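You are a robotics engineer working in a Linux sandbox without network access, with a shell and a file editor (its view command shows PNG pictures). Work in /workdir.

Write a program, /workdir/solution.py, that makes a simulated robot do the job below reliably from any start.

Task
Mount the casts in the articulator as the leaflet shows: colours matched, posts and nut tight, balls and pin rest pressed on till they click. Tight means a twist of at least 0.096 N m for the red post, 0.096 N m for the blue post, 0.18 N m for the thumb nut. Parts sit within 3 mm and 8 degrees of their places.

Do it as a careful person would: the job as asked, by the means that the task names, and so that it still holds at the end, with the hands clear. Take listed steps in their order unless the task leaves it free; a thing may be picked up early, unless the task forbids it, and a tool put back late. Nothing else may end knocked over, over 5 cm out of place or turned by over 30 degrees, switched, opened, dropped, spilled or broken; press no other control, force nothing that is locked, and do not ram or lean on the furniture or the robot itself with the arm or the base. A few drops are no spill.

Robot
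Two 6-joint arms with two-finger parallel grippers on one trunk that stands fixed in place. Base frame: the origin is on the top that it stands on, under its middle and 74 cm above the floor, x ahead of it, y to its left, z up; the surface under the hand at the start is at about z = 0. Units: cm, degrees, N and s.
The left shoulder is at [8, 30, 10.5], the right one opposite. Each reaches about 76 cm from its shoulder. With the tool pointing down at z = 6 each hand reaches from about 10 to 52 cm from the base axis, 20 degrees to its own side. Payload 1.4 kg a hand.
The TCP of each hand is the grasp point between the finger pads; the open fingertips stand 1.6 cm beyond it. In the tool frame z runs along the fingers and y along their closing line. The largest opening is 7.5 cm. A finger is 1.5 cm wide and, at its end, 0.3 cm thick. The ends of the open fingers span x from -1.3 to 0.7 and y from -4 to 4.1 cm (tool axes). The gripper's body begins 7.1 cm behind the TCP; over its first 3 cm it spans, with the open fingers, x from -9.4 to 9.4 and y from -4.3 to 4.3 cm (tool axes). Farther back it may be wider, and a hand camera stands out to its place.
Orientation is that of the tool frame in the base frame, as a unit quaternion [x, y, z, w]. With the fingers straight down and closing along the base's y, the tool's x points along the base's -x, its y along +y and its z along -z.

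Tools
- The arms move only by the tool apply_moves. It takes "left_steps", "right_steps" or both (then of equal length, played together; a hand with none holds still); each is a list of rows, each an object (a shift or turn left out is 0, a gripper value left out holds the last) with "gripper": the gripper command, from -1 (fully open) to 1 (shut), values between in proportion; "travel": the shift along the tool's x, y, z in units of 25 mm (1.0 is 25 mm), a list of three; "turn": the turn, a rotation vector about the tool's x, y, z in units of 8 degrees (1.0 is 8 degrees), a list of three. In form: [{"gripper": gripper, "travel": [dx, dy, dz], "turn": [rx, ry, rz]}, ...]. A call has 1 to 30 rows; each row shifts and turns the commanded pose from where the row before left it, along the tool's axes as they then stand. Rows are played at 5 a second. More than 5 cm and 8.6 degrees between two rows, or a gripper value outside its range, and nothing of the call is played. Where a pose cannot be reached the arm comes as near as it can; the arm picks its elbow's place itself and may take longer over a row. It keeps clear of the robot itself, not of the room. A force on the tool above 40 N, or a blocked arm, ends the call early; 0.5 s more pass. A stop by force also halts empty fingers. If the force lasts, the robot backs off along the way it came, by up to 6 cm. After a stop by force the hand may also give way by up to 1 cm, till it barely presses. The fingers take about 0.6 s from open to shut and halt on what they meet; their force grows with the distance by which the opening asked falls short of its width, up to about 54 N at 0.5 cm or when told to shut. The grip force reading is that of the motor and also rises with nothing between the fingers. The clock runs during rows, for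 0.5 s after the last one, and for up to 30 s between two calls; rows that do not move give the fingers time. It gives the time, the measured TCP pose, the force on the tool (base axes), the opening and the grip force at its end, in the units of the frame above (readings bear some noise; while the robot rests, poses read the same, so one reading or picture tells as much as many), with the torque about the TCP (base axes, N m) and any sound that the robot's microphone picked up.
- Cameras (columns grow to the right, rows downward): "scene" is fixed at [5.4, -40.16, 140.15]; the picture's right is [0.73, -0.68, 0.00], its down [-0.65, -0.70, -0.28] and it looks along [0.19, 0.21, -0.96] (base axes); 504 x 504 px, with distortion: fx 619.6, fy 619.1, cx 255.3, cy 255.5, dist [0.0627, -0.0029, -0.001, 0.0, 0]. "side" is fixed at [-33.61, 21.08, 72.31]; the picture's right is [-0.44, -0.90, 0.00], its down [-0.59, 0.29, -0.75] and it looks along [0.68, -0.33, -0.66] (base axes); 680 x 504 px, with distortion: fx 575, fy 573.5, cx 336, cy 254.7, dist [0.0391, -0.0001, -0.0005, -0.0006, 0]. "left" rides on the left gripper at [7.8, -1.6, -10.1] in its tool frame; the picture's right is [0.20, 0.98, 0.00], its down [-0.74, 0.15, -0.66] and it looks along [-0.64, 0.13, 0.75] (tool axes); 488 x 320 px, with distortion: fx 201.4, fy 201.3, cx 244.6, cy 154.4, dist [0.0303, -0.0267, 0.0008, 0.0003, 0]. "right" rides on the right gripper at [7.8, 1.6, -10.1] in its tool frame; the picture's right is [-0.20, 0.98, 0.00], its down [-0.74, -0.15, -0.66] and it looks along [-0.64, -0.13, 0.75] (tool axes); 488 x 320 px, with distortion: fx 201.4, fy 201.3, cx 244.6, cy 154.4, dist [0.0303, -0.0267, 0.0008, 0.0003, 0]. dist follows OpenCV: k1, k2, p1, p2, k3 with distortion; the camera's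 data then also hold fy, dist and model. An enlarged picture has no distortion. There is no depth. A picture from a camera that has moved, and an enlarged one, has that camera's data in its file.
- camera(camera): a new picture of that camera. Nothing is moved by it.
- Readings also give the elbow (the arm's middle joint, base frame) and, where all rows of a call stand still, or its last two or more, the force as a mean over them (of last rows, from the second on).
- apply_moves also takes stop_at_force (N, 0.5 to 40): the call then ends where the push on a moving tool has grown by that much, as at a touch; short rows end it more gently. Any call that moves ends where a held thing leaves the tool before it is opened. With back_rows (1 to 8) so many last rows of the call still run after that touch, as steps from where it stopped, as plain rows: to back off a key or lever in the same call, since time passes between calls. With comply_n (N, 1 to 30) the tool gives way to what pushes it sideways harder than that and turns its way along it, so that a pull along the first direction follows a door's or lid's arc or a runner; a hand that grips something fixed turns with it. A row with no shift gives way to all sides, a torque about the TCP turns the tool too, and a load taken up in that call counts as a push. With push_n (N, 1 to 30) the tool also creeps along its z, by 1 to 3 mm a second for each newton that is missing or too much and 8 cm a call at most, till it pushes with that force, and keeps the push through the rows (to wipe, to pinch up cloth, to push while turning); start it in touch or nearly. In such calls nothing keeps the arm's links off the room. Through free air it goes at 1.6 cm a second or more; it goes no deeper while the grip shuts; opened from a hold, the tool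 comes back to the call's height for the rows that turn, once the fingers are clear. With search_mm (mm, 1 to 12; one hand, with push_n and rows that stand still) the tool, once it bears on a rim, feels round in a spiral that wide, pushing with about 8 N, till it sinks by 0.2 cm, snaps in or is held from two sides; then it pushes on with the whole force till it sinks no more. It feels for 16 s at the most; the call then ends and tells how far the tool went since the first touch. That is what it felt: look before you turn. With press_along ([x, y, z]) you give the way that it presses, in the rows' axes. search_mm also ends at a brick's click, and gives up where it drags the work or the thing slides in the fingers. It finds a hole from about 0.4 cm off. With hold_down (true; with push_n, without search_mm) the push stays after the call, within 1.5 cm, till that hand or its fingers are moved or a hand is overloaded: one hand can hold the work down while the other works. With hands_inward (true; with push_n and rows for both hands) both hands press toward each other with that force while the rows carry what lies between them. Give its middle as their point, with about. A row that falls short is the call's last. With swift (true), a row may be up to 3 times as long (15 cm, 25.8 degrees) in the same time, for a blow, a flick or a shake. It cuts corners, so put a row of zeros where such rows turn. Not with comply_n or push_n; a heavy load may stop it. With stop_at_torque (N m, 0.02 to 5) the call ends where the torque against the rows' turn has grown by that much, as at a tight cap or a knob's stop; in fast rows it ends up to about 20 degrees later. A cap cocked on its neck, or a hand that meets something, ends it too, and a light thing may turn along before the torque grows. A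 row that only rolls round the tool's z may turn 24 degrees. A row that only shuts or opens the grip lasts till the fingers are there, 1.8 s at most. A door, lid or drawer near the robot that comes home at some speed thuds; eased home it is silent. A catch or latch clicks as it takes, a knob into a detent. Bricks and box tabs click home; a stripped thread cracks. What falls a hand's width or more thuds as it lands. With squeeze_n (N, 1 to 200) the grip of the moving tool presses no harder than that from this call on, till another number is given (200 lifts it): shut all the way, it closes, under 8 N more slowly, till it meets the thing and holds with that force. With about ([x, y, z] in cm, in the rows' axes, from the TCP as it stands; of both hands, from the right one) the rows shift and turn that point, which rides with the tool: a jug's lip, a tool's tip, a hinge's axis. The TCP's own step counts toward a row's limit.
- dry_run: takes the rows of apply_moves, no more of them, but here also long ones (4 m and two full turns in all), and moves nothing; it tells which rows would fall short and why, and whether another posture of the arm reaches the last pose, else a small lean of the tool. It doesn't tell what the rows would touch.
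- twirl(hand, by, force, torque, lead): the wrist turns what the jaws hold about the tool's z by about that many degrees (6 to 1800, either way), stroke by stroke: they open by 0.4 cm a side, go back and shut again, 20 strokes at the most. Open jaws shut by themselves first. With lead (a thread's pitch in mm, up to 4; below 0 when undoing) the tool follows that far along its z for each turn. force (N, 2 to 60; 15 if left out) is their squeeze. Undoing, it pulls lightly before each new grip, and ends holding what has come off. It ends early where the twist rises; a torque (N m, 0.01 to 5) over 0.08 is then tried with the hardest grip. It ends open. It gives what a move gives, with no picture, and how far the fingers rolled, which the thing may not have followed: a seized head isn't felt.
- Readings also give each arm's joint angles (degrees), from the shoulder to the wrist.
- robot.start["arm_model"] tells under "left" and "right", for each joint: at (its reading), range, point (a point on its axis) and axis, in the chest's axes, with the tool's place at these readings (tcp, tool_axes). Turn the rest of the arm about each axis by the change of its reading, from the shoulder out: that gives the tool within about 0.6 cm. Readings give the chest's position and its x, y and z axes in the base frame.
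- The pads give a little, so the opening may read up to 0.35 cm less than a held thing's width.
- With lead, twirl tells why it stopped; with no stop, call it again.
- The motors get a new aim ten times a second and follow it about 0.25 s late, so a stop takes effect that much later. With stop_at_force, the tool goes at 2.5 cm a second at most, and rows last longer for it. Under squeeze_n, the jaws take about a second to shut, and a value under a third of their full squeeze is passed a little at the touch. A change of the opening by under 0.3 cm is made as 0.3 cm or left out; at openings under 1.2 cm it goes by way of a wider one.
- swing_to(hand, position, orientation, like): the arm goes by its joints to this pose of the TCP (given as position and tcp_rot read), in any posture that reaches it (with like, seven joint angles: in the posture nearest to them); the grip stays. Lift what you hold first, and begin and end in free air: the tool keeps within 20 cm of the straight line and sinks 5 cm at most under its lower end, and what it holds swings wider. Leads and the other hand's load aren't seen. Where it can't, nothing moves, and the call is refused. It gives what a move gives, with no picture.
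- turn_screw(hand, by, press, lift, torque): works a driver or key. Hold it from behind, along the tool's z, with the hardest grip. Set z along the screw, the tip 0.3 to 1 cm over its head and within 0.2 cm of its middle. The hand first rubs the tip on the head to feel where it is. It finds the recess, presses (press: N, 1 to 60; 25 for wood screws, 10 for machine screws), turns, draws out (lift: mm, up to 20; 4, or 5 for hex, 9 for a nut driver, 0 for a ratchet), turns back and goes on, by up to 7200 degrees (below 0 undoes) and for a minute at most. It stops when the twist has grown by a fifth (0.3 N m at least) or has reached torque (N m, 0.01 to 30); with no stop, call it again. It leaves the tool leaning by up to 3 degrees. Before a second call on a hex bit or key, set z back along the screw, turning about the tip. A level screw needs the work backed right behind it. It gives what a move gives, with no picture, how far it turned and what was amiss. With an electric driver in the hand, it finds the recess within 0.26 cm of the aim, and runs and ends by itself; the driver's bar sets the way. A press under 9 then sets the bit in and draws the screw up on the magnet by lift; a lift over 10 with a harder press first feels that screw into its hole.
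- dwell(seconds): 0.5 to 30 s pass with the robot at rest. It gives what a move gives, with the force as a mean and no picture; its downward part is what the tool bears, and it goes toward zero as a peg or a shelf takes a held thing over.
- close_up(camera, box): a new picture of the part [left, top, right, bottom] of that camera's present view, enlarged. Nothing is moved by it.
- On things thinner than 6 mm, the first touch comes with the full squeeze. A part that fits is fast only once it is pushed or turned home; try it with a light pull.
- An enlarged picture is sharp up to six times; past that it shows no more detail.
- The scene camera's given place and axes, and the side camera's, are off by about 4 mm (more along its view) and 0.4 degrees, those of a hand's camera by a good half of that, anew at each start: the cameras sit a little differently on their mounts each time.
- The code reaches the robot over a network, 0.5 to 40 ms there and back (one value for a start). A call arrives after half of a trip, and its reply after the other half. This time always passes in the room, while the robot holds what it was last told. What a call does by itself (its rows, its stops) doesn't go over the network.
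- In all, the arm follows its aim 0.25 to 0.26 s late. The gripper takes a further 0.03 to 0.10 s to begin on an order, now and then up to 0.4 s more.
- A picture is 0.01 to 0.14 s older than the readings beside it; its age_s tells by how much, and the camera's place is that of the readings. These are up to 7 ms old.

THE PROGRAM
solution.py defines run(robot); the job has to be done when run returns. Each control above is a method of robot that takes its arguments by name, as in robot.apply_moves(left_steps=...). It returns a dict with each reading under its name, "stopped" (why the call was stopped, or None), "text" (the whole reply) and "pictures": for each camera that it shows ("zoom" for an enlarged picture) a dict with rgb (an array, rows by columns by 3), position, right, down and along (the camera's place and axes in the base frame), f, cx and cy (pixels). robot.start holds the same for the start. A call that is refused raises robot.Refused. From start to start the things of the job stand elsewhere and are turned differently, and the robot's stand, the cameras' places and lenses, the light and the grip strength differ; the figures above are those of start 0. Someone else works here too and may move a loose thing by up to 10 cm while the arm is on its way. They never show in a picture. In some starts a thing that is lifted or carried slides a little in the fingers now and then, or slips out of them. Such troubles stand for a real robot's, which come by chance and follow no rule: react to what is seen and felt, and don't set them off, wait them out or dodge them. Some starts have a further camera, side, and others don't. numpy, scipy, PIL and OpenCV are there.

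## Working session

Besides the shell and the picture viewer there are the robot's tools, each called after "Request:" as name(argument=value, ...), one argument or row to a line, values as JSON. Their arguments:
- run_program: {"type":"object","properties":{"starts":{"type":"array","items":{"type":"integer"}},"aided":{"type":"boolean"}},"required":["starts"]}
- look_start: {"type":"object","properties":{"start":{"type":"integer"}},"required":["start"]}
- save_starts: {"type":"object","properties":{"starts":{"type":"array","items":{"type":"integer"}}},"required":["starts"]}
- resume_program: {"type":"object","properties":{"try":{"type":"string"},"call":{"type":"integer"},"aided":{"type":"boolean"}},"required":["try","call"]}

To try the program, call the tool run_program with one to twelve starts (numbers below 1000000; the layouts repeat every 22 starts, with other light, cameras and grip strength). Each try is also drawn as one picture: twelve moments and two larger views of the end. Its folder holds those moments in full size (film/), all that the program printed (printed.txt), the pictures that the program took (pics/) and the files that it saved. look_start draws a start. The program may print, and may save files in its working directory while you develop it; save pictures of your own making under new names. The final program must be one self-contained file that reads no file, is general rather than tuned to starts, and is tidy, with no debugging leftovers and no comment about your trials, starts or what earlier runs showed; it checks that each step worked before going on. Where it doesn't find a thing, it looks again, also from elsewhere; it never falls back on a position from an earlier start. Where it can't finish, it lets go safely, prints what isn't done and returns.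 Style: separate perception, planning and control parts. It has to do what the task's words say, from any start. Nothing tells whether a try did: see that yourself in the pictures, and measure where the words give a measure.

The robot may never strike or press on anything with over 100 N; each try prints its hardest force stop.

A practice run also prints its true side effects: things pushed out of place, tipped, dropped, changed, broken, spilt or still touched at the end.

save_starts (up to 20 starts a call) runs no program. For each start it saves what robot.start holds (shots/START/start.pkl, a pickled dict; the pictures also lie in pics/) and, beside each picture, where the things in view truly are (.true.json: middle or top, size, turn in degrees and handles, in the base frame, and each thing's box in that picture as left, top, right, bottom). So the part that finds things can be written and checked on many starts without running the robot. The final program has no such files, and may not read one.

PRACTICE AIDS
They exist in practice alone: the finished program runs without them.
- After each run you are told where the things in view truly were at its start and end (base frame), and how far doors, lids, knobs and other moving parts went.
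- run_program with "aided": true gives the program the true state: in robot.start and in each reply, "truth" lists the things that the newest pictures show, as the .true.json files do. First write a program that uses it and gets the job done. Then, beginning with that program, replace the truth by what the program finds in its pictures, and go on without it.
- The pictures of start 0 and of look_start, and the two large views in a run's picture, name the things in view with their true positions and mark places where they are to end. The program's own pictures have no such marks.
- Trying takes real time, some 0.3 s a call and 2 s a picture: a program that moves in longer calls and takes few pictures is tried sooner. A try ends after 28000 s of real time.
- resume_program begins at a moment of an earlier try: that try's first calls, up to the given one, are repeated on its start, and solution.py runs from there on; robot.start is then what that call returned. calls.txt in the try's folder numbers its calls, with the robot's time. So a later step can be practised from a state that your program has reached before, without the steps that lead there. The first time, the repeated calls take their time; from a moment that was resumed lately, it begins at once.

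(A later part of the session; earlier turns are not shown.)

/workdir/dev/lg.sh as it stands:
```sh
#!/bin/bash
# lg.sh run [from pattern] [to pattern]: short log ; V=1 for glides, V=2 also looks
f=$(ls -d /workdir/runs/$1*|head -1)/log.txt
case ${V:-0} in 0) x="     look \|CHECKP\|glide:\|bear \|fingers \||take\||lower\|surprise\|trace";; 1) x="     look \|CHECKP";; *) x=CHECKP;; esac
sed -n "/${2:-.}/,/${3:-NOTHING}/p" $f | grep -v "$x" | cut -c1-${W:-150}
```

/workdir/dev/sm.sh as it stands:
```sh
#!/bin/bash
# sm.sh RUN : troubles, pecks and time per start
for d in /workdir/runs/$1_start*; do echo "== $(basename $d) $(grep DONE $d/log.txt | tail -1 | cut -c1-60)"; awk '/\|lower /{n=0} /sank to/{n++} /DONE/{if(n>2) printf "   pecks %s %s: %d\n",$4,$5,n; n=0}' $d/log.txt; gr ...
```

Request:
run_program(
  starts=[0,11,13,14,17,18,20,21,23,24,25,27],
  aided=true,
)

```text
start 0: the program ran to its end; ended at 1133 s after 800 calls; force stops 0; side effects: none; picture: runs/040_start0/film.png
truly, at the start (base frame, cm): articulator base middle [28.4, -14.0, 1.4], turned 133.0 degrees; cross beam middle [20.0, 4.5, 0.5], turned -37.0 degrees; green mounting plate middle [32.3, -31.3, 0.8], turned 88.0 degrees; lower cast middle [43.5, -34.8, 1.9], turned -36.0 degrees; wax bite middle [54.3, -37.9, 0.5], turned 23.0 degrees; upper cast middle [40.5, -20.6, 2.2], turned -38.0 degrees; orange mounting plate middle [50.8, -27.2, 1.5], turned -53.0 degrees; upper arm middle [25.6, 13.9, 0.8], turned 46.0 degrees; incisal pin middle [14.9, -0.8, 7.0], turned -42.0 degrees; red post middle [7.3, 6.1, 5.2], turned -42.0 degrees; red hinge ball middle [36.5, -2.9, 0.9], turned -45.0 degrees; blue post middle [11.2, 2.6, 5.2], turned -42.0 degrees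; blue hinge ball middle [12.9, 23.7, 0.9], turned 106.0 degrees; pin rest middle [-3.0, -16.5, 0.6], turned -21.0 degrees; thumb nut middle [65.7, -39.3, 0.8], turned 62.0 degrees; wax box middle [26.2, 43.1, 2.0], turned -50.0 degrees
truly, at the end (base frame, cm): articulator base middle [28.4, -14.1, 1.4], turned 132.0 degrees; cross beam middle [23.6, -18.4, 8.8], turned 132.0 degrees; green mounting plate middle [27.9, -14.5, 2.3], turned 131.0 degrees; lower cast middle [27.9, -14.5, 4.4], turned 130.0 degrees; wax bite middle [27.6, -14.9, 6.3], turned 130.0 degrees; upper cast middle [27.9, -14.6, 8.6], turned 131.0 degrees; orange mounting plate middle [27.9, -14.5, 11.7], turned 132.0 degrees; upper arm middle [28.2, -14.3, 11.6], turned 131.0 degrees; incisal pin middle [33.0, -9.9, 8.5], turned -85.0 degrees; red post middle [27.3, -22.5, 5.9], turned -12.0 degrees; red hinge ball middle [27.3, -22.5, 10.6], turned -106.0 degrees; blue post middle [19.9, -14.3, 5.9], turned -73.0 degrees; blue hinge ball middle [19.9, -14.3, 10.6], turned 164.0 degrees; pin rest middle [32.9, -9.9, 2.1], turned -141.0 degrees; thumb nut middle [27.9, -14.5, 12.8], turned 72.0 degrees; wax box middle [26.2, 43.1, 2.0], turned -50.0 degrees

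start 11: the program ran to its end; ended at 1207 s after 924 calls; force stops 0; side effects: none; picture: runs/040_start11/film.png
truly, at the start (base frame, cm): articulator base middle [35.7, 14.1, 1.4], turned 76.0 degrees; cross beam middle [48.6, 31.0, 0.5], turned -123.0 degrees; green mounting plate middle [19.3, 21.0, 0.8], turned 49.0 degrees; lower cast middle [15.7, -13.5, 1.9], turned -128.0 degrees; wax bite middle [26.6, -8.5, 0.5], turned 39.0 degrees; upper cast middle [13.4, -1.9, 2.2], turned 45.0 degrees; orange mounting plate middle [14.7, 9.6, 1.5], turned 119.0 degrees; upper arm middle [55.9, 22.7, 0.8], turned -45.0 degrees; incisal pin middle [36.9, 37.5, 7.0], turned -144.0 degrees; red post middle [45.2, 43.5, 5.2], turned -144.0 degrees; red hinge ball middle [32.2, -25.0, 0.9], turned 155.0 degrees; blue post middle [41.0, 40.4, 5.2], turned -144.0 degrees; blue hinge ball middle [57.0, 47.3, 0.9], turned -122.0 degrees; pin rest middle [34.3, 54.0, 0.6], turned -141.0 degrees; thumb nut middle [11.8, -21.8, 0.8], turned -19.0 degrees; parts board middle [41.0, 40.4, 2.1], turned -144.0 degrees
truly, at the end (base frame, cm): articulator base middle [35.6, 14.1, 1.4], turned 76.0 degrees; cross beam middle [29.4, 15.8, 8.8], turned -104.0 degrees; green mounting plate middle [35.0, 14.3, 2.3], turned 75.0 degrees; lower cast middle [35.0, 14.3, 4.4], turned 75.0 degrees; wax bite middle [34.6, 14.3, 6.3], turned 75.0 degrees; upper cast middle [35.0, 14.2, 8.6], turned 76.0 degrees; orange mounting plate middle [35.0, 14.2, 11.7], turned 76.0 degrees; upper arm middle [35.4, 14.2, 11.6], turned 75.0 degrees; incisal pin middle [41.6, 12.5, 8.5], turned 158.0 degrees; red post middle [28.0, 10.4, 5.9], turned 155.0 degrees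; red hinge ball middle [28.0, 10.4, 10.6], turned -60.0 degrees; blue post middle [30.7, 21.1, 5.9], turned 65.0 degrees; blue hinge ball middle [30.7, 21.1, 10.6], turned 103.0 degrees; pin rest middle [41.6, 12.6, 2.1], turned 159.0 degrees; thumb nut middle [35.0, 14.2, 12.8], turned 111.0 degrees; putty base tub middle [21.9, -37.5, 3.8], turned -125.0 degrees

start 13: the program ran to its end; ended at 1296 s after 1033 calls; force stops 0; side effects: none; picture: runs/040_start13/film.png
truly, at the start (base frame, cm): articulator base middle [37.9, 17.5, 1.4], turned -93.0 degrees; cross beam middle [29.1, 41.2, 0.5], turned -70.0 degrees; green mounting plate middle [20.7, 25.1, 0.8], turned 165.0 degrees; lower cast middle [8.2, 11.2, 1.9], turned 87.0 degrees; wax bite middle [36.2, -24.5, 0.5], turned -169.0 degrees; upper cast middle [20.3, 14.5, 2.2], turned 128.0 degrees; orange mounting plate middle [29.7, -5.7, 1.5], turned -91.0 degrees; upper arm middle [46.2, 42.9, 0.8], turned -55.0 degrees; incisal pin middle [21.1, 32.8, 7.0], turned -86.0 degrees; red post middle [20.5, 43.0, 5.2], turned -86.0 degrees; red hinge ball middle [45.2, -13.4, 0.9], turned 17.0 degrees; blue post middle [20.9, 37.8, 5.2], turned -86.0 degrees; blue hinge ball middle [37.8, 58.4, 0.9], turned -95.0 degrees; pin rest middle [24.3, 57.6, 0.6], turned -166.0 degrees; thumb nut middle [14.5, -2.0, 0.8], turned -46.0 degrees; parts board middle [20.9, 37.8, 2.1], turned -86.0 degrees
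truly, at the end (base frame, cm): articulator base middle [37.8, 17.6, 1.4], turned -94.0 degrees; cross beam middle [44.2, 17.1, 8.8], turned -94.0 degrees; green mounting plate middle [38.4, 17.5, 2.3], turned -95.0 degrees; lower cast middle [38.5, 17.5, 4.4], turned -97.0 degrees; wax bite middle [38.9, 17.5, 6.3], turned -94.0 degrees; upper cast middle [38.5, 17.5, 8.6], turned -92.0 degrees; orange mounting plate middle [38.5, 17.5, 11.7], turned -92.0 degrees; upper arm middle [38.0, 17.6, 11.6], turned -94.0 degrees; incisal pin middle [31.7, 18.0, 8.5], turned -131.0 degrees; red post middle [44.6, 22.6, 5.9], turned 108.0 degrees; red hinge ball middle [44.6, 22.6, 10.6], turned -135.0 degrees; blue post middle [43.9, 11.6, 5.9], turned 109.0 degrees; blue hinge ball middle [43.9, 11.6, 10.6], turned -135.0 degrees; pin rest middle [31.6, 18.0, 2.1], turned 73.0 degrees; thumb nut middle [38.5, 17.5, 12.8], turned -39.0 degrees; parts board middle [20.8, 37.9, 2.1], turned -87.0 degrees

start 14: the program ran to its end; ended at 451 s after 277 calls; force stops 0; side effects: none; picture: runs/040_start14/film.png
truly, at the start (base frame, cm): articulator base middle [29.4, 17.4, 1.4], turned -141.0 degrees; cross beam middle [50.1, 25.9, 0.5], turned -129.0 degrees; green mounting plate middle [11.9, 11.5, 0.8], turned 90.0 degrees; lower cast middle [10.1, -9.0, 1.9], turned 133.0 degrees; wax bite middle [23.2, -21.0, 0.5], turned -22.0 degrees; upper cast middle [34.5, -6.6, 2.2], turned -131.0 degrees; orange mounting plate middle [24.6, 1.3, 1.5], turned -49.0 degrees; upper arm middle [55.9, 15.6, 0.8], turned -45.0 degrees; incisal pin middle [41.4, 27.4, 7.0], turned -120.0 degrees; red post middle [46.6, 36.3, 5.2], turned -120.0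 degrees; red hinge ball middle [15.9, -5.7, 0.9], turned 105.0 degrees; blue post middle [44.0, 31.8, 5.2], turned -120.0 degrees; blue hinge ball middle [43.3, 41.6, 0.9], turned -110.0 degrees; pin rest middle [63.0, 29.4, 0.6], turned -107.0 degrees; thumb nut middle [37.2, 0.8, 0.8], turned -120.0 degrees; parts board middle [44.0, 31.8, 2.1], turned -120.0 degrees
truly, at the end (base frame, cm): articulator base middle [29.4, 17.4, 1.4], turned -141.0 degrees; cross beam middle [50.1, 25.9, 0.5], turned -129.0 degrees; green mounting plate middle [11.9, 11.5, 0.8], turned 90.0 degrees; lower cast middle [10.1, -9.0, 1.9], turned 133.0 degrees; wax bite middle [23.2, -21.0, 0.5], turned -22.0 degrees; upper cast middle [34.5, -6.6, 2.2], turned -131.0 degrees; orange mounting plate middle [24.6, 1.3, 1.5], turned -49.0 degrees; upper arm middle [55.9, 15.6, 0.8], turned -45.0 degrees; incisal pin middle [41.4, 27.4, 7.0], turned -120.0 degrees; red post middle [37.8, 15.9, 5.9], turned -150.0 degrees; red hinge ball middle [15.9, -5.7, 0.9], turned 105.0 degrees; blue post middle [29.3, 8.9, 5.9], turned -45.0 degrees; blue hinge ball middle [43.3, 41.6, 0.9], turned -110.0 degrees; pin rest middle [63.0, 29.4, 0.6], turned -107.0 degrees; thumb nut middle [37.2, 0.8, 0.8], turned -120.0 degrees; putty base tub middle [21.9, -44.5, 3.8], turned -125.0 degrees
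Stopped: no hand can bring the beam to its place. Not done: beam, blue ball, red ball, green plate, pin rest, lower cast, wax bite, upper cast, orange plate, upper arm, incisal pin, thumb nut.

start 17: the program ran to its end; ended at 1214 s after 951 calls; force stops 0; side effects: none; picture: runs/040_start17/film.png
truly, at the start (base frame, cm): articulator base middle [32.6, 17.6, 1.4], turned -78.0 degrees; cross beam middle [31.6, 41.1, 0.5], turned -87.0 degrees; green mounting plate middle [22.3, 1.1, 0.8], turned 71.0 degrees; lower cast middle [10.6, -0.8, 1.9], turned -104.0 degrees; wax bite middle [23.8, -26.9, 0.5], turned -133.0 degrees; upper cast middle [44.1, -28.5, 2.2], turned -70.0 degrees; orange mounting plate middle [37.8, 1.2, 1.5], turned -92.0 degrees; upper arm middle [43.9, 40.7, 0.8], turned -6.0 degrees; incisal pin middle [23.0, 32.1, 7.0], turned -104.0 degrees; red post middle [25.5, 42.0, 5.2], turned -104.0 degrees; red hinge ball middle [32.1, -6.9, 0.9], turned 163.0 degrees; blue post middle [24.3, 37.0, 5.2], turned -104.0 degrees; blue hinge ball middle [44.1, 55.3, 0.9], turned 127.0 degrees; pin rest middle [18.3, 25.5, 0.6], turned 111.0 degrees; thumb nut middle [16.7, 10.4, 0.8], turned -158.0 degrees; parts board middle [24.3, 37.0, 2.1], turned -104.0 degrees
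truly, at the end (base frame, cm): articulator base middle [32.6, 17.6, 1.4], turned -78.0 degrees; cross beam middle [38.9, 18.9, 8.8], turned 102.0 degrees; green mounting plate middle [33.2, 17.7, 2.3], turned -80.0 degrees; lower cast middle [33.2, 17.7, 4.4], turned -81.0 degrees; wax bite middle [33.6, 17.8, 6.3], turned -81.0 degrees; upper cast middle [33.2, 17.8, 8.6], turned -80.0 degrees; orange mounting plate middle [33.1, 17.8, 11.7], turned -80.0 degrees; upper arm middle [32.8, 17.7, 11.6], turned -79.0 degrees; incisal pin middle [26.5, 16.4, 8.5], turned -148.0 degrees; red post middle [37.8, 24.2, 5.9], turned 1.0 degrees; red hinge ball middle [37.8, 24.2, 10.6], turned 108.0 degrees; blue post middle [40.0, 13.5, 5.9], turned 120.0 degrees; blue hinge ball middle [40.0, 13.5, 10.6], turned -120.0 degrees; pin rest middle [26.5, 16.3, 2.1], turned -174.0 degrees; thumb nut middle [33.1, 17.8, 12.8], turned -136.0 degrees; parts board middle [24.2, 37.0, 2.1], turned -104.0 degrees

start 18: the program ran to its end; ended at 1293 s after 992 calls; force stops 0; side effects: none; picture: runs/040_start18/film.png
truly, at the start (base frame, cm): articulator base middle [20.9, -22.9, 1.4], turned 142.0 degrees; cross beam middle [16.6, 7.4, 0.5], turned -51.0 degrees; green mounting plate middle [40.6, -16.6, 0.8], turned 3.0 degrees; lower cast middle [53.1, -16.1, 1.9], turned 135.0 degrees; wax bite middle [44.7, -32.2, 0.5], turned 169.0 degrees; upper cast middle [63.9, -33.8, 2.2], turned -77.0 degrees; orange mounting plate middle [35.0, -3.2, 1.5], turned -125.0 degrees; upper arm middle [23.8, 16.9, 0.8], turned 55.0 degrees; incisal pin middle [18.6, -5.0, 7.0], turned -49.0 degrees; red post middle [11.9, 2.7, 5.2], turned -49.0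 degrees; red hinge ball middle [28.2, -33.1, 0.9], turned 177.0 degrees; blue post middle [15.3, -1.2, 5.2], turned -49.0 degrees; blue hinge ball middle [14.3, -9.6, 0.9], turned 168.0 degrees; pin rest middle [15.7, 29.1, 0.6], turned -148.0 degrees; thumb nut middle [30.7, -14.9, 0.8], turned 146.0 degrees; wax box middle [26.2, 43.1, 2.0], turned -50.0 degrees
truly, at the end (base frame, cm): articulator base middle [23.9, -23.2, 1.4], turned 120.0 degrees; cross beam middle [18.3, -26.4, 8.8], turned 120.0 degrees; green mounting plate middle [23.3, -23.5, 2.3], turned 120.0 degrees; lower cast middle [23.3, -23.6, 4.4], turned 120.0 degrees; wax bite middle [22.9, -23.8, 6.3], turned 123.0 degrees; upper cast middle [23.3, -23.6, 8.6], turned 123.0 degrees; orange mounting plate middle [23.3, -23.6, 11.7], turned 124.0 degrees; upper arm middle [23.7, -23.3, 11.6], turned 120.0 degrees; incisal pin middle [29.3, -20.1, 8.5], turned -107.0 degrees; red post middle [21.1, -31.2, 5.9], turned -125.0 degrees; blue post middle [15.6, -21.7, 5.9], turned -2.0 degrees; blue hinge ball middle [15.6, -21.7, 10.6], turned 105.0 degrees; pin rest middle [29.2, -20.1, 2.1], turned -148.0 degrees; thumb nut middle [23.3, -23.6, 12.8], turned 97.0 degrees; wax box middle [26.2, 43.1, 2.0], turned -50.0 degrees; parts board middle [15.3, -1.3, 2.1], turned -49.0 degrees

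start 20: the program ran to its end; ended at 852 s after 727 calls; force stops 0; side effects: none; picture: runs/040_start20/film.png
truly, at the start (base frame, cm): articulator base middle [33.5, 9.1, 1.4], turned -59.0 degrees; cross beam middle [47.9, 24.5, 0.5], turned -130.0 degrees; green mounting plate middle [15.7, 17.2, 0.8], turned 171.0 degrees; lower cast middle [8.1, 8.4, 1.9], turned -179.0 degrees; wax bite middle [2.1, -17.2, 0.5], turned 90.0 degrees; upper cast middle [24.6, -4.3, 2.2], turned -124.0 degrees; orange mounting plate middle [9.0, -6.7, 1.5], turned -162.0 degrees; upper arm middle [57.8, 18.7, 0.8], turned -40.0 degrees; incisal pin middle [38.5, 32.9, 7.0], turned -156.0 degrees; red post middle [47.9, 37.0, 5.2], turned -156.0 degrees; red hinge ball middle [26.2, -18.2, 0.9], turned 106.0 degrees; blue post middle [43.1, 34.9, 5.2], turned -156.0 degrees; blue hinge ball middle [48.3, 5.6, 0.9], turned 55.0 degrees; pin rest middle [22.9, 21.3, 0.6], turned 169.0 degrees; thumb nut middle [21.5, -26.8, 0.8], turned 61.0 degrees; parts board middle [43.1, 34.9, 2.1], turned -156.0 degrees
truly, at the end (base frame, cm): articulator base middle [33.5, 9.1, 1.4], turned -59.0 degrees; cross beam middle [39.0, 12.5, 8.8], turned 121.0 degrees; green mounting plate middle [34.1, 9.4, 2.3], turned -59.0 degrees; lower cast middle [34.0, 9.4, 4.4], turned -59.0 degrees; wax bite middle [2.1, -17.2, 0.5], turned 90.0 degrees; upper cast middle [24.5, -4.3, 2.2], turned -125.0 degrees; orange mounting plate middle [9.0, -6.7, 1.5], turned -162.0 degrees; upper arm middle [57.8, 18.7, 0.8], turned -40.0 degrees; incisal pin middle [38.4, 32.9, 7.0], turned -156.0 degrees; red post middle [36.2, 17.2, 5.9], turned 11.0 degrees; red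 hinge ball middle [36.2, 17.2, 10.6], turned -107.0 degrees; blue post middle [41.9, 7.8, 5.9], turned -171.0 degrees; blue hinge ball middle [41.9, 7.8, 10.6], turned -150.0 degrees; pin rest middle [28.3, 5.9, 2.1], turned 139.0 degrees; thumb nut middle [21.5, -26.8, 0.8], turned 61.0 degrees; putty base tub middle [21.9, -44.5, 3.8], turned -125.0 degrees
Stopped: the left arm does not reach there. Not done: wax bite, upper cast, orange plate, upper arm, incisal pin, thumb nut.

start 21: the program ran to its end; ended at 1486 s after 1420 calls; force stops 0; side effects: none; picture: runs/040_start21/film.png
truly, at the start (base frame, cm): articulator base middle [36.8, 7.0, 1.4], turned 20.0 degrees; cross beam middle [45.4, 25.9, 0.5], turned -151.0 degrees; green mounting plate middle [21.7, 25.9, 0.8], turned -91.0 degrees; lower cast middle [15.9, 9.3, 1.9], turned 108.0 degrees; wax bite middle [17.3, -30.3, 0.5], turned -56.0 degrees; upper cast middle [19.0, -5.4, 2.2], turned -141.0 degrees; orange mounting plate middle [28.8, -11.1, 1.5], turned 113.0 degrees; upper arm middle [65.8, 22.2, 0.8], turned 44.0 degrees; incisal pin middle [34.7, 33.8, 7.0], turned -154.0 degrees; red post middle [43.9, 38.2, 5.2], turned -154.0 degrees; red hinge ball middle [12.6, -18.4, 0.9], turned -66.0 degrees; blue post middle [39.3, 35.9, 5.2], turned -154.0 degrees; blue hinge ball middle [61.8, 36.4, 0.9], turned -153.0 degrees; pin rest middle [67.9, 39.7, 0.6], turned 153.0 degrees; thumb nut middle [14.4, -12.8, 0.8], turned -3.0 degrees; putty base tub middle [21.9, -44.5, 3.8], turned -125.0 degrees
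truly, at the end (base frame, cm): articulator base middle [36.7, 7.0, 1.4], turned 21.0 degrees; cross beam middle [34.3, 13.1, 8.8], turned -159.0 degrees; green mounting plate middle [36.4, 7.6, 2.3], turned 20.0 degrees; lower cast middle [36.4, 7.6, 4.4], turned 20.0 degrees; wax bite middle [36.3, 8.1, 6.3], turned 22.0 degrees; upper cast middle [36.5, 7.7, 8.6], turned 23.0 degrees; orange mounting plate middle [36.5, 7.7, 11.7], turned 23.0 degrees; upper arm middle [36.6, 7.3, 11.6], turned 21.0 degrees; incisal pin middle [38.9, 1.3, 8.5], turned 176.0 degrees; red post middle [29.2, 11.0, 5.9], turned 147.0 degrees; red hinge ball middle [29.2, 11.0, 10.6], turned -148.0 degrees; blue post middle [39.5, 15.0, 5.9], turned -17.0 degrees; blue hinge ball middle [39.5, 15.0, 10.6], turned 90.0 degrees; pin rest middle [38.9, 1.3, 2.1], turned 121.0 degrees; thumb nut middle [36.5, 7.7, 12.8], turned -21.0 degrees; putty base tub middle [21.9, -44.5, 3.8], turned -125.0 degrees

start 23: the program ran to its end; ended at 215 s after 119 calls; force stops 0; side effects: none; picture: runs/040_start23/film.png
truly, at the start (base frame, cm): articulator base middle [32.7, -0.8, 1.4], turned 96.0 degrees; cross beam middle [28.2, 21.1, 0.5], turned -78.0 degrees; green mounting plate middle [17.2, -18.0, 0.8], turned -128.0 degrees; lower cast middle [38.6, -48.4, 1.9], turned 138.0 degrees; wax bite middle [50.6, -42.9, 0.5], turned 151.0 degrees; upper cast middle [44.1, -28.0, 2.2], turned -92.0 degrees; orange mounting plate middle [33.4, -38.1, 1.5], turned -140.0 degrees; upper arm middle [46.5, 21.9, 0.8], turned -41.0 degrees; incisal pin middle [15.8, 11.7, 7.0], turned -108.0 degrees; red post middle [19.1, 21.5, 5.2], turned -108.0 degrees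; red hinge ball middle [36.5, -22.6, 0.9], turned -3.0 degrees; blue post middle [17.4, 16.5, 5.2], turned -108.0 degrees; blue hinge ball middle [22.1, 42.6, 0.9], turned 128.0 degrees; pin rest middle [45.5, 7.5, 0.6], turned -103.0 degrees; thumb nut middle [41.1, -20.3, 0.8], turned -77.0 degrees; leaflet middle [58.4, -11.0, 13.3], turned -90.0 degrees
truly, at the end (base frame, cm): articulator base middle [32.7, -0.8, 1.4], turned 96.0 degrees; cross beam middle [28.2, 21.1, 0.5], turned -78.0 degrees; green mounting plate middle [17.2, -18.0, 0.8], turned -128.0 degrees; lower cast middle [38.6, -48.4, 1.9], turned 138.0 degrees; wax bite middle [50.6, -42.9, 0.5], turned 151.0 degrees; upper cast middle [44.1, -28.0, 2.2], turned -92.0 degrees; orange mounting plate middle [33.4, -38.1, 1.5], turned -140.0 degrees; upper arm middle [46.5, 21.9, 0.8], turned -41.0 degrees; incisal pin middle [15.8, 11.7, 7.0], turned -108.0 degrees; red post middle [19.1, 21.5, 5.2], turned -108.0 degrees; red hinge ball middle [36.5, -22.6, 0.9], turned -3.0 degrees; blue post middle [17.4, 16.5, 5.2], turned -108.0 degrees; blue hinge ball middle [22.1, 42.6, 0.9], turned 128.0 degrees; pin rest middle [45.5, 7.5, 0.6], turned -103.0 degrees; thumb nut middle [41.1, -20.3, 0.8], turned -77.0 degrees; parts board middle [17.4, 16.5, 2.1], turned -108.0 degrees
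Stopped: not found: upper cast, leaflet, wax box. Not done: blue post, red post, beam, blue ball, red ball, green plate, pin rest, lower cast, wax bite, upper cast, orange plate, upper arm, incisal pin, thumb nut.

start 24: the simulator could not run this start; take another

start 25: the program ran to its end; ended at 1262 s after 1016 calls; force stops 0; side effects: none; picture: runs/040_start25/film.png
truly, at the start (base frame, cm): articulator base middle [38.9, 11.2, 1.4], turned -14.0 degrees; cross beam middle [55.3, 30.4, 0.5], turned -143.0 degrees; green mounting plate middle [17.9, 24.9, 0.8], turned -98.0 degrees; lower cast middle [14.7, 6.2, 1.9], turned -94.0 degrees; wax bite middle [20.6, -28.4, 0.5], turned 93.0 degrees; upper cast middle [32.7, 31.6, 2.2], turned -152.0 degrees; orange mounting plate middle [15.9, -11.3, 1.5], turned -68.0 degrees; upper arm middle [61.2, 19.3, 0.8], turned -37.0 degrees; incisal pin middle [45.0, 32.1, 7.0], turned -118.0 degrees; red post middle [49.9, 41.1, 5.2], turned -118.0 degrees; red hinge ball middle [22.4, -15.7, 0.9], turned 162.0 degrees; blue post middle [47.5, 36.5, 5.2], turned -118.0 degrees; blue hinge ball middle [67.1, 37.0, 0.9], turned -137.0 degrees; pin rest middle [68.9, 44.3, 0.6], turned 141.0 degrees; thumb nut middle [21.4, -4.5, 0.8], turned -120.0 degrees; putty base tub middle [25.5, -41.0, 3.8], turned -125.0 degrees
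truly, at the end (base frame, cm): articulator base middle [38.9, 11.2, 1.4], turned -14.0 degrees; cross beam middle [40.5, 17.5, 8.8], turned 166.0 degrees; green mounting plate middle [39.1, 11.9, 2.3], turned -14.0 degrees; lower cast middle [39.1, 11.9, 4.4], turned -14.0 degrees; wax bite middle [39.2, 12.4, 6.3], turned -12.0 degrees; upper cast middle [39.1, 12.0, 8.6], turned -12.0 degrees; orange mounting plate middle [39.1, 12.0, 11.7], turned -12.0 degrees; upper arm middle [39.0, 11.5, 11.6], turned -15.0 degrees; incisal pin middle [37.4, 5.2, 8.5], turned 178.0 degrees; red post middle [35.1, 18.8, 5.9], turned -147.0 degrees; red hinge ball middle [35.1, 18.8, 10.6], turned -143.0 degrees; blue post middle [45.8, 16.2, 5.9], turned -178.0 degrees; blue hinge ball middle [45.8, 16.2, 10.6], turned 134.0 degrees; pin rest middle [37.5, 5.3, 2.1], turned 141.0 degrees; thumb nut middle [39.1, 11.9, 12.8], turned -166.0 degrees; putty base tub middle [25.5, -41.0, 3.8], turned -125.0 degrees

start 27: the program ran to its end; ended at 1145 s after 879 calls; force stops 0; side effects: none; picture: runs/040_start27/film.png
truly, at the start (base frame, cm): articulator base middle [24.0, 13.1, 1.4], turned -169.0 degrees; cross beam middle [46.6, 25.9, 0.5], turned -120.0 degrees; green mounting plate middle [11.3, 0.9, 0.8], turned -116.0 degrees; lower cast middle [8.1, -8.5, 1.9], turned -129.0 degrees; wax bite middle [22.2, -31.8, 0.5], turned -152.0 degrees; upper cast middle [17.9, -14.5, 2.2], turned -108.0 degrees; orange mounting plate middle [27.6, -7.9, 1.5], turned -69.0 degrees; upper arm middle [67.0, 22.7, 0.8], turned -166.0 degrees; incisal pin middle [34.2, 24.5, 7.0], turned -124.0 degrees; red post middle [40.0, 33.0, 5.2], turned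 -124.0 degrees; red hinge ball middle [0.6, -15.1, 0.9], turned -180.0 degrees; blue post middle [37.1, 28.6, 5.2], turned -124.0 degrees; blue hinge ball middle [28.0, 30.5, 0.9], turned -111.0 degrees; pin rest middle [36.5, 43.1, 0.6], turned 10.0 degrees; thumb nut middle [41.2, 4.2, 0.8], turned 50.0 degrees; parts board middle [37.1, 28.6, 2.1], turned -124.0 degrees
truly, at the end (base frame, cm): articulator base middle [23.9, 13.1, 1.4], turned -169.0 degrees; cross beam middle [25.1, 6.7, 8.8], turned -169.0 degrees; green mounting plate middle [24.1, 12.5, 2.3], turned -171.0 degrees; lower cast middle [24.1, 12.5, 4.4], turned -171.0 degrees; wax bite middle [24.1, 12.0, 6.3], turned -169.0 degrees; upper cast middle [24.0, 12.5, 8.6], turned -167.0 degrees; orange mounting plate middle [24.0, 12.4, 11.7], turned -167.0 degrees; upper arm middle [24.0, 12.8, 11.6], turned -170.0 degrees; incisal pin middle [22.9, 19.1, 8.5], turned -138.0 degrees; red post middle [30.5, 7.8, 5.9], turned -167.0 degrees; red hinge ball middle [30.5, 7.8, 10.6], turned -119.0 degrees; blue post middle [19.7, 5.8, 5.9], turned -168.0 degrees; blue hinge ball middle [19.7, 5.8, 10.6], turned -180.0 degrees; pin rest middle [22.8, 19.2, 2.1], turned -50.0 degrees; thumb nut middle [24.0, 12.4, 12.8], turned -43.0 degrees; putty base tub middle [18.4, -48.1, 3.8], turned -125.0 degrees
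```

```bash
cd /workdir; N=10 dev/sm.sh 040; grep -h "confirm" runs/040_start*/log.txt | cut -c1-220 | head -30
```

```text
== 040_start0 [799 1126s] DONE thumb nut cpu 191 22:43
== 040_start11 [923 1205s] DONE thumb nut cpu 198 22:44
   pecks blue ball: 5
[658 813s] |||TROUBLE in take : the fingers missed the upper arm @ ['take']
[678 829s] |||TROUBLE in take : the fingers missed the upper arm @ ['take']
[777 913s] ||||TROUBLE in reach_for : the right arm was stopped in row 10 (right hand): the arm was blocked (arm near the robot's body); the commanded pose is now the mea
== 040_start13 [1032 1291s] DONE thumb nut cpu 215 22:49
   pecks blue ball: 3
[559 744s] |||||TROUBLE in sight : the wax bite is not where it was @ ['sight']
[707 853s] ||||TROUBLE in lower : the wax bite does not go on @ ['lower']
== 040_start14 [234 401s] DONE red post cpu 71 22:22
[237 407s] ||TROUBLE in attempt : no hand can bring the beam to its place @ ['attempt', 'fetch']
[243 413s] ||TROUBLE in attempt : no hand can bring the beam to its place @ ['attempt', 'fetch']
[249 419s] ||TROUBLE in attempt : no hand can bring the beam to its place @ ['attempt', 'fetch']
[255 426s] ||TROUBLE in attempt : no hand can bring the beam to its place @ ['attempt', 'fetch']
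[261 432s] ||TROUBLE in attempt : no hand can bring the beam to its place @ ['attempt', 'fetch']
[267 438s] ||TROUBLE in attempt : no hand can bring the beam to its place @ ['attempt', 'fetch']
[273 444s] ||TROUBLE in attempt : no hand can bring the beam to its place @ ['attempt', 'fetch']
== 040_start17 [950 1212s] DONE thumb nut cpu 194 22:46
[494 647s] |||||TROUBLE in sight : the lower cast lies otherwise than was thought @ ['sight']
[623 776s] |||||TROUBLE in sight : the upper cast is not where it was @ ['sight']
== 040_start18 [991 1284s] DONE thumb nut cpu 213 22:47
[38 65s] |||TROUBLE in calibrate : the base is not where it was @ ['calibrate']
[67 128s] ||||TROUBLE in lower : the base is not where it was @ ['lower', 'watch_base']
[323 521s] |||||TROUBLE in sight : the blue ball is not where it was @ ['sight']
[771 966s] ||||TROUBLE in lower : a part slipped out of the right hand @ ['lower', 'go_over', 'go', 'travel', 'command', 'call']
== 040_start20 [683 787s] DONE lower cast cpu 121 22:31
[460 575s] ||||TROUBLE in lower : the blue ball does not go on @ ['lower']
[687 802s] ||||TROUBLE in reach_for : the right arm was stopped in row 27 (right hand): the arm was blocked (arm near the robot's body); the commanded pose is now the mea
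[693 810s] ||||TROUBLE in reach_for : the right arm came too near to the robot @ ['reach_for', 'go_over', 'go', 'travel', 'command', 'call']
[696 812s] |||TROUBLE in glide : the right arm came too near to the robot @ ['glide', 'command', 'call']
[703 818s] |||||TROUBLE in glide : the right arm came too near to the robot @ ['glide', 'command', 'call']
[709 826s] ||||TROUBLE in reach_for : the right arm came too near to the robot @ ['reach_for', 'go_over', 'go', 'travel', 'command', 'call']
[715 837s] ||||TROUBLE in look_down_on : the left arm does not reach there @ ['look_down_on', 'go']
[719 840s] ||||TROUBLE in look_down_on : the left arm does not reach there @ ['look_down_on', 'go']
[723 845s] ||||TROUBLE in look_down_on : the left arm does not reach there @ ['look_down_on', 'go']
== 040_start21 [1419 1484s] DONE thumb nut cpu 212 22:56
   pecks wax bite: 3
[665 725s] ||||TROUBLE in lower : the green plate does not go on @ ['lower']
[906 865s] ||||TROUBLE in lower : the green plate does not go on @ ['lower']
== 040_start23 
[89 150s] |||TROUBLE in look_down_on : the left arm does not reach there @ ['look_down_on', 'go']
[94 158s] |||TROUBLE in look_down_on : the right arm does not reach there @ ['look_down_on', 'go']
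[94 158s] |||TROUBLE in look_down_on : the right arm does not reach there @ ['look_down_on', 'go']
[118 208s] ||TROUBLE in find : not found: upper cast, leaflet, wax box @ ['find']
== 040_start25 [1015 1260s] DONE thumb nut cpu 182 22:48
   pecks blue ball: 9
   pecks red ball: 5
[260 430s] |||||TROUBLE in glide : the left arm does not reach there @ ['glide', '_postures']
[270 443s] |||||TROUBLE in glide : the left arm does not reach there @ ['glide', '_postures']
== 040_start27 [878 1143s] DONE thumb nut cpu 169 22:44
[4 0s]       confirm scene wax box MISSED off 1.6 score 0.62 ['best 0.62(array([0.62, 0.67], dtype=float32), np.float64(0.6424864183411786))']
[15 0s]       confirm scene green plate MISSED off 0.5 score 0.83 ['best 0.75(array([0.4 , 0.87], dtype=float32), np.float64(0.7010828471543489))']
[29 38s]       confirm scene green plate MISSED off 0.5 score 0.78 ['best 0.70(array([0.4, 0.8], dtype=float32), np.float64(0.6552407364098959))']
[35 38s]       confirm scene green plate MISSED off 0.6 score 0.78 ['best 0.69(array([0.4 , 0.79], dtype=float32), np.float64(0.648055263224443))']
[41 54s]       confirm scene green plate MISSED off 0.6 score 0.71 ['best 0.64(array([0.4 , 0.59], dtype=float32), np.float64(0.5246204531187224))']
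[47 62s]       confirm scene green plate MISSED off 0.7 score 0.62 ['best 0.00']
[50 70s]       confirm scene green plate MISSED off 0.6 score 0.72 ['best 0.64(array([0.4 , 0.61], dtype=float32), np.float64(0.5353500307280048))']
[11 0s]       confirm scene beam FALSE off 21.9 score 0.71 ['best 0.72(array([0.88, 0.99], dtype=float32), np.float64(0.9190526086514467))', 'row 0.72 m0.49 l53']
[15 0s]       confirm scene pin rest MISSED off 0.7 score 0.72 ['best 0.00']
[28 34s]       confirm scene upper cast MISSED off 1.4 score 0.62 ['best 0.70(array([0.82], dtype=float32), np.float64(0.8200315221264544))']
[33 34s]       confirm scene upper cast MISSED off 1.4 score 0.63 ['best 0.70(array([0.83], dtype=float32), np.float64(0.8348775568625163))']
[39 55s]       confirm scene upper cast MISSED off 1.4 score 0.63 ['best 0.71(array([0.84], dtype=float32), np.float64(0.8366172528411778))', 'row 0.71 m0.34 l72']
[46 64s]       confirm scene upper cast MISSED off 1.4 score 0.66 ['best 0.70(array([0.82], dtype=float32), np.float64(0.8236675715694823))', 'row 0.70 m0.26 l73', 'row 0.70 m0.21 l78']
[52 79s]       confirm scene upper cast MISSED off 0.9 score 0.63 ['best 0.72(array([0.83], dtype=float32), np.float64(0.8305269537183143))', 'row 0.72 m0.21 l65', 'row 0.71 m0.22 l78']
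[68 107s]       confirm right upper cast MISSED off 1.2 score 0.62 ['best 0.68(array([0.74], dtype=float32), np.float64(0.7375554483797815))']
```

```bash
cd /workdir; V=1 dev/lg.sh 040_start23 1 120 | cut -c1-200 | head -50; cat dev/pics.py; ls runs/040_start23/pics | grep png | tr '\n' ' ' | cut -c1-900
```

```text
[18 0s]    search scene 16 lost ['wax bite', 'upper cast', 'upper arm', 'leaflet', 'wax box', 'putty tub']
[22 34s] |find [wax bite, upper cast, upper arm, leaflet, wax box, putty tub]
[28 34s]       confirm scene upper cast MISSED off 1.4 score 0.62 ['best 0.70(array([0.82], dtype=float32), np.float64(0.8200315221264544))']
[29 34s]    search scene 6 lost ['upper cast', 'leaflet', 'wax box']
[30 34s]       at truth leaflet shows 0.97 score 0.74 top [ 0.76 52.34 -8.44  4.26]
[32 34s]       at truth upper cast shows 1.00 score 0.64 top [  0.63  45.47 -28.27   2.62]
[33 34s]       confirm scene upper cast MISSED off 1.4 score 0.63 ['best 0.70(array([0.83], dtype=float32), np.float64(0.8348775568625163))']
[33 34s]    search scene 3 lost ['upper cast', 'leaflet', 'wax box']
[36 55s]       at truth leaflet shows 0.97 score 0.75 top [ 0.76 52.34 -8.44  4.26]
[38 55s]       at truth upper cast shows 1.00 score 0.64 top [  0.63  45.47 -28.27   2.62]
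[39 55s]       confirm scene upper cast MISSED off 1.4 score 0.63 ['best 0.71(array([0.84], dtype=float32), np.float64(0.8366172528411778))', 'row 0.7
[39 55s]    search scene 3 lost ['upper cast', 'leaflet', 'wax box']
[41 64s]       at truth leaflet shows 0.97 score 0.78 top [ 0.78 52.34 -8.44  4.26]
[45 64s]       at truth upper cast shows 1.00 score 0.66 top [  0.66  45.47 -27.69   0.79]
[46 64s]       confirm scene upper cast MISSED off 1.4 score 0.66 ['best 0.70(array([0.82], dtype=float32), np.float64(0.8236675715694823))', 'row 0.7
[46 64s]    search scene 3 lost ['upper cast', 'leaflet', 'wax box']
[49 79s]       at truth leaflet shows 0.97 score 0.75 top [ 0.76 50.64 -8.44  4.68]
[51 79s]       at truth upper cast shows 0.94 score 0.64 top [  0.63  44.31 -28.85   4.97]
[52 79s]       confirm scene upper cast MISSED off 0.9 score 0.63 ['best 0.72(array([0.83], dtype=float32), np.float64(0.8305269537183143))', 'row 0.7
[52 79s]    search scene 3 lost ['upper cast', 'leaflet', 'wax box']
[53 93s] |||calibrate right
[55 96s]    fingers seen m0.58 [  8.05   1.8  -10.29]
[58 99s]    fingers seen m0.65 [  8.06   1.81 -10.31]
[61 103s]    fingers seen m0.72 [  8.07   1.78 -10.33]
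[62 103s]    cal [-0.8   0.16 -0.26] [ 0.35 -0.4   0.4  -0.41 -0.04 -3.07 -1.07  5.82] mount [  8.09   1.81 -10.31]
[63 107s]    look down on [ 44. -28.   0.] right
[64 107s]       at truth leaflet shows 0.57 score 0.59 top [  0.68  57.41 -66.     2.86]
[67 107s]       at truth upper cast shows 1.00 score 0.63 top [  0.62  44.89 -27.11   1.31]
[68 107s]       confirm right upper cast MISSED off 1.2 score 0.62 ['best 0.68(array([0.74], dtype=float32), np.float64(0.7375554483797815))']
[69 107s]    search right 3 lost ['upper cast', 'leaflet', 'wax box']
[70 115s]    look down on [12. 36.  0.] right
[71 115s]       at truth leaflet shows 0.00 score 0.40 top [ 0.67 21.86 37.27  1.05]
[72 115s]       at truth upper cast shows 0.00 score 0.40 top [ 0.58 -7.94 29.2   3.14]
[72 115s]    search right 3 lost ['upper cast', 'leaflet', 'wax box']
[73 122s] |||calibrate left
[75 124s]    fingers seen m0.61 [  8.06  -1.71 -10.23]
[78 128s]    fingers seen m0.71 [  8.06  -1.71 -10.26]
[81 133s]    fingers seen m0.67 [  8.05  -1.72 -10.27]
[82 133s]    cal [ 0.18 -0.16  0.1 ] [-0.04 -0.42  0.13 -0.17 -0.02 -0.08  3.6  -2.86] mount [  8.07  -1.72 -10.27]
[83 137s]    look down on [0. 0. 0.] left
[84 137s]       at truth leaflet shows 0.40 score 0.56 top [  0.7   54.03 -38.91   5.52]
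[85 137s]       at truth upper cast shows 0.88 score 0.40 top None
[85 137s]    search left 3 lost ['upper cast', 'leaflet', 'wax box']
[87 147s]    look down on [ 28. -60.   0.] right
[88 147s]       at truth leaflet shows 0.00 score 0.40 top None
[88 147s]       at truth upper cast shows 0.00 score 0.40 top None
[88 147s]    search right 3 lost ['upper cast', 'leaflet', 'wax box']
[89 150s] |||TROUBLE in look_down_on : the left arm does not reach there @ ['look_down_on', 'go']
[90 152s]    look down on [44. 20.  0.] left
[91 152s]       at truth leaflet shows 0.37 score 0.59 top [ 0.68 57.41  3.41  4.54]
"""pics.py run lo-hi [cols] [scene|hand] : raw pictures of a run -> pics/m1.png"""
import sys,glob,json,cv2,numpy as np
sys.path.insert(0,'/workdir/dev')
from rect import tile,out
ims=[]
for run,spec in zip(sys.argv[1].split('+'),sys.argv[2].split('+')):
  for f in sorted(glob.glob(f'/workdir/runs/{run}/pics/*_zoom.png'),key=lambda f:int(f.split('/')[-1].split('_')[0])):
    n=int(f.split('/')[-1].split('_')[0]); j=json.load(open(f[:-3]+'json')); scene=j['position'][2]>75
    if any(int((a.split('-')*2)[0])<=n<=int((a.split('-')*2)[1]) for a in spec.split(',')) and (len(sys.argv)<5 or (sys.argv[4]=='scene')==scene):
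        im=cv2.imread(f); cols=int(sys.argv[3]); w=1600//cols; im=cv2.resize(im,(w,int(im.shape[0]*w/im.shape[1])),interpolation=cv2.INTER_AREA)
        cv2.putText(im,str(n),(4,16),0,.55,(255,0,255),2); ims.append(im)
print(len(ims)); out(tile(ims[:16],cols))
000_left.png 000_right.png 000_scene.png 000_side.png 001_zoom.png 002_zoom.png 003_zoom.png 004_zoom.png 005_zoom.png 007_zoom.png 008_zoom.png 009_zoom.png 010_zoom.png 012_zoom.png 013_zoom.png 014_zoom.png 015_zoom.png 017_zoom.png 018_zoom.png 019_zoom.png 020_zoom.png 022_zoom.png 028_zoom.png 029_zoom.png 030_zoom.png 032_zoom.png 033_zoom.png 034_zoom.png 035_zoom.png 037_zoom.png 038_zoom.png 039_zoom.png 040_zoom.png 044_zoom.png 045_zoom.png 047_zoom.png 048_zoom.png 051_zoom.png 052_zoom.png 053_zoom.png 054_zoom.png 055_zoom.png 056_zoom.png 061_zoom.png 062_zoom.png 063_zoom.png 065_zoom.png 069_zoom.png 070_zoom.png 073_zoom.png 074_zoom.png 076_zoom.png 077_zoom.png 080_zoom.png 081_zoom.png 082_zoom.png 083_zoom.png 084_zoom.png 085_zoom.png 088_zoom.png 089_zoom.png 093_zoom.png 094_zoom.png 097_zoom.png 098_zoom.png 100_zoom.png 101_zoom.png 104_zoom.png 105_zoom.png 1
```

```bash
cd /workdir; python3 dev/pics.py 040_start23+040_start14 28-34,47-48+12-14 4
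```

```text
11
```

View /workdir/pics/m1.png

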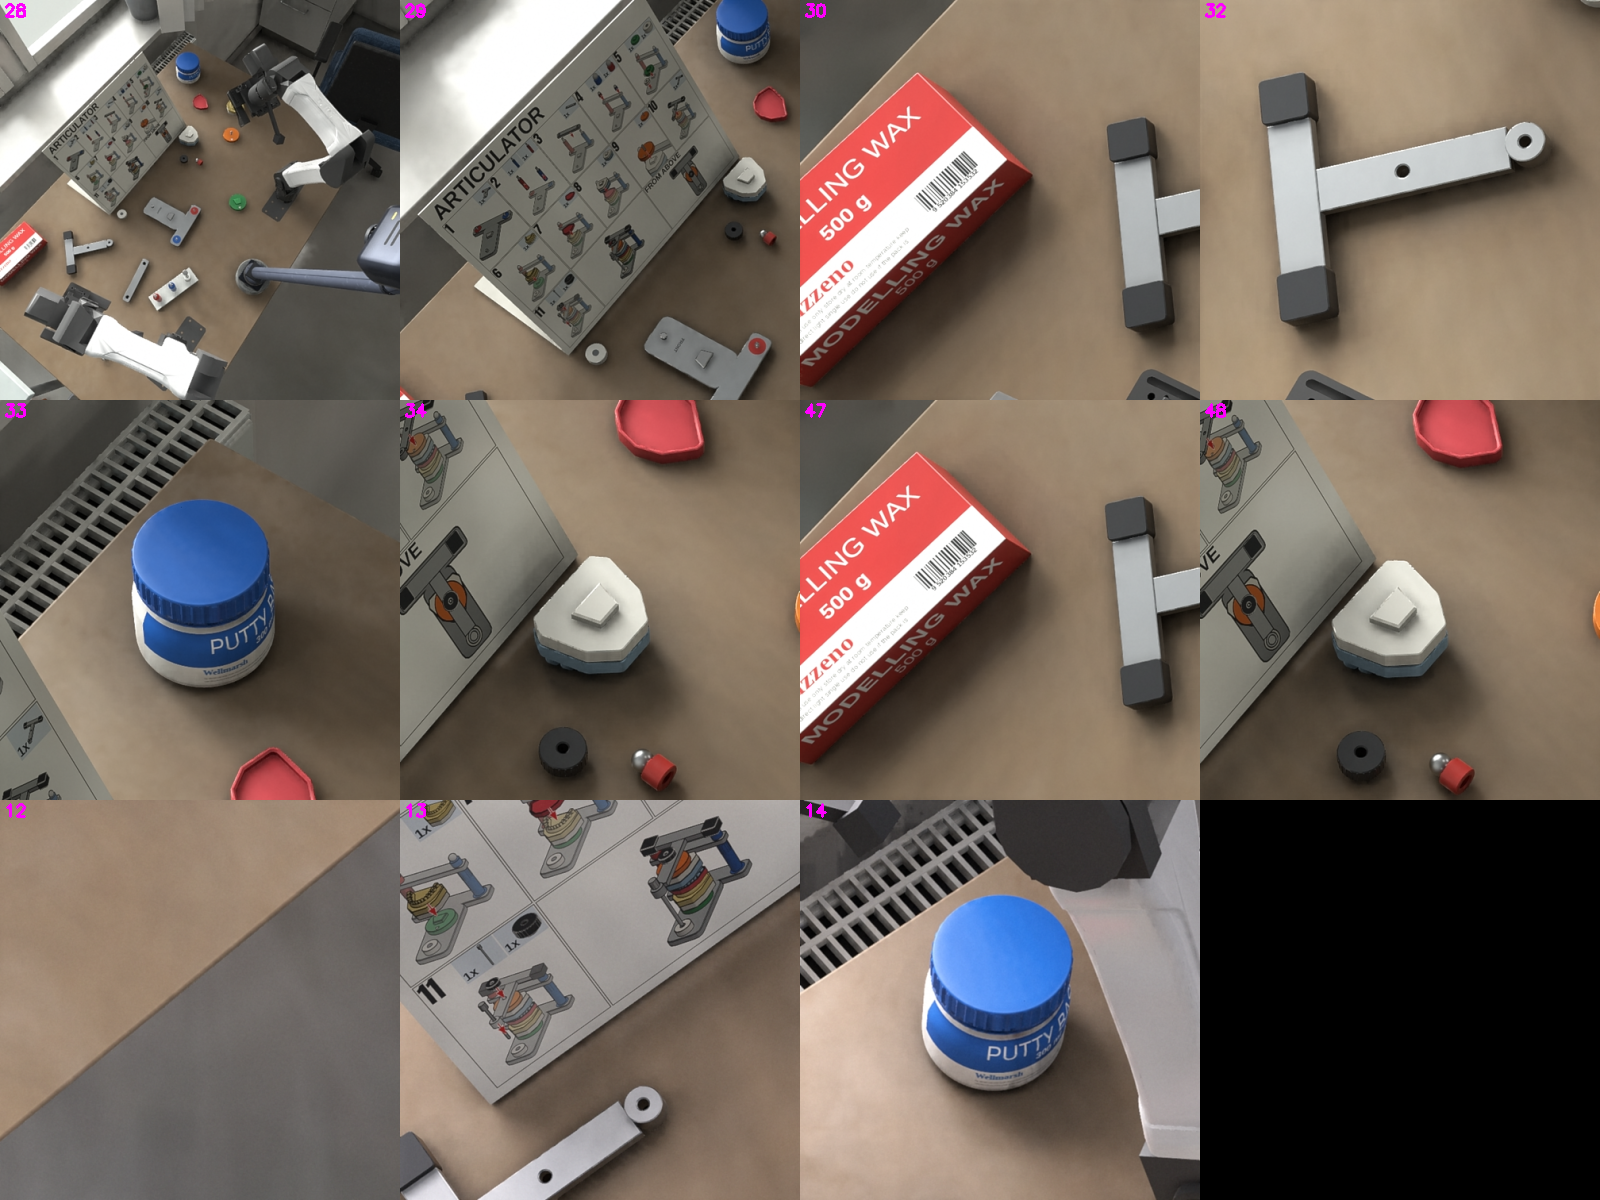

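Request:
save_starts(
  starts=[100,101,102,103,104,105,106,107,108,109,110,111,112,113,114,115,116,117,118,119],
)

```text
shots/100: start.pkl, pics/000_scene.true.json, pics/000_right.true.json, pics/000_left.true.json, pics/000_side.true.json
shots/101: start.pkl, pics/000_scene.true.json, pics/000_right.true.json, pics/000_left.true.json, pics/000_side.true.json
shots/102: start.pkl, pics/000_scene.true.json, pics/000_right.true.json, pics/000_left.true.json, pics/000_side.true.json
shots/103: start.pkl, pics/000_scene.true.json, pics/000_right.true.json, pics/000_left.true.json, pics/000_side.true.json
shots/104: start.pkl, pics/000_scene.true.json, pics/000_right.true.json, pics/000_left.true.json, pics/000_side.true.json
shots/105: start.pkl, pics/000_scene.true.json, pics/000_right.true.json, pics/000_left.true.json, pics/000_side.true.json
shots/106: start.pkl, pics/000_scene.true.json, pics/000_right.true.json, pics/000_left.true.json, pics/000_side.true.json
shots/107: start.pkl, pics/000_scene.true.json, pics/000_right.true.json, pics/000_left.true.json, pics/000_side.true.json
shots/108: start.pkl, pics/000_scene.true.json, pics/000_right.true.json, pics/000_left.true.json, pics/000_side.true.json
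shots/109: start.pkl, pics/000_scene.true.json, pics/000_right.true.json, pics/000_left.true.json, pics/000_side.true.json
shots/110: start.pkl, pics/000_scene.true.json, pics/000_right.true.json, pics/000_left.true.json, pics/000_side.true.json
shots/111: start.pkl, pics/000_scene.true.json, pics/000_right.true.json, pics/000_left.true.json, pics/000_side.true.json
shots/112: start.pkl, pics/000_scene.true.json, pics/000_right.true.json, pics/000_left.true.json, pics/000_side.true.json
shots/113: start.pkl, pics/000_scene.true.json, pics/000_right.true.json, pics/000_left.true.json, pics/000_side.true.json
shots/114: start.pkl, pics/000_scene.true.json, pics/000_right.true.json, pics/000_left.true.json, pics/000_side.true.json
shots/115: start.pkl, pics/000_scene.true.json, pics/000_right.true.json, pics/000_left.true.json, pics/000_side.true.json
shots/116: start.pkl, pics/000_scene.true.json, pics/000_right.true.json, pics/000_left.true.json, pics/000_side.true.json
shots/117: start.pkl, pics/000_scene.true.json, pics/000_right.true.json, pics/000_left.true.json, pics/000_side.true.json
shots/118: start.pkl, pics/000_scene.true.json, pics/000_right.true.json, pics/000_left.true.json, pics/000_side.true.json
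shots/119: start.pkl, pics/000_scene.true.json, pics/000_right.true.json, pics/000_left.true.json, pics/000_side.true.json
```

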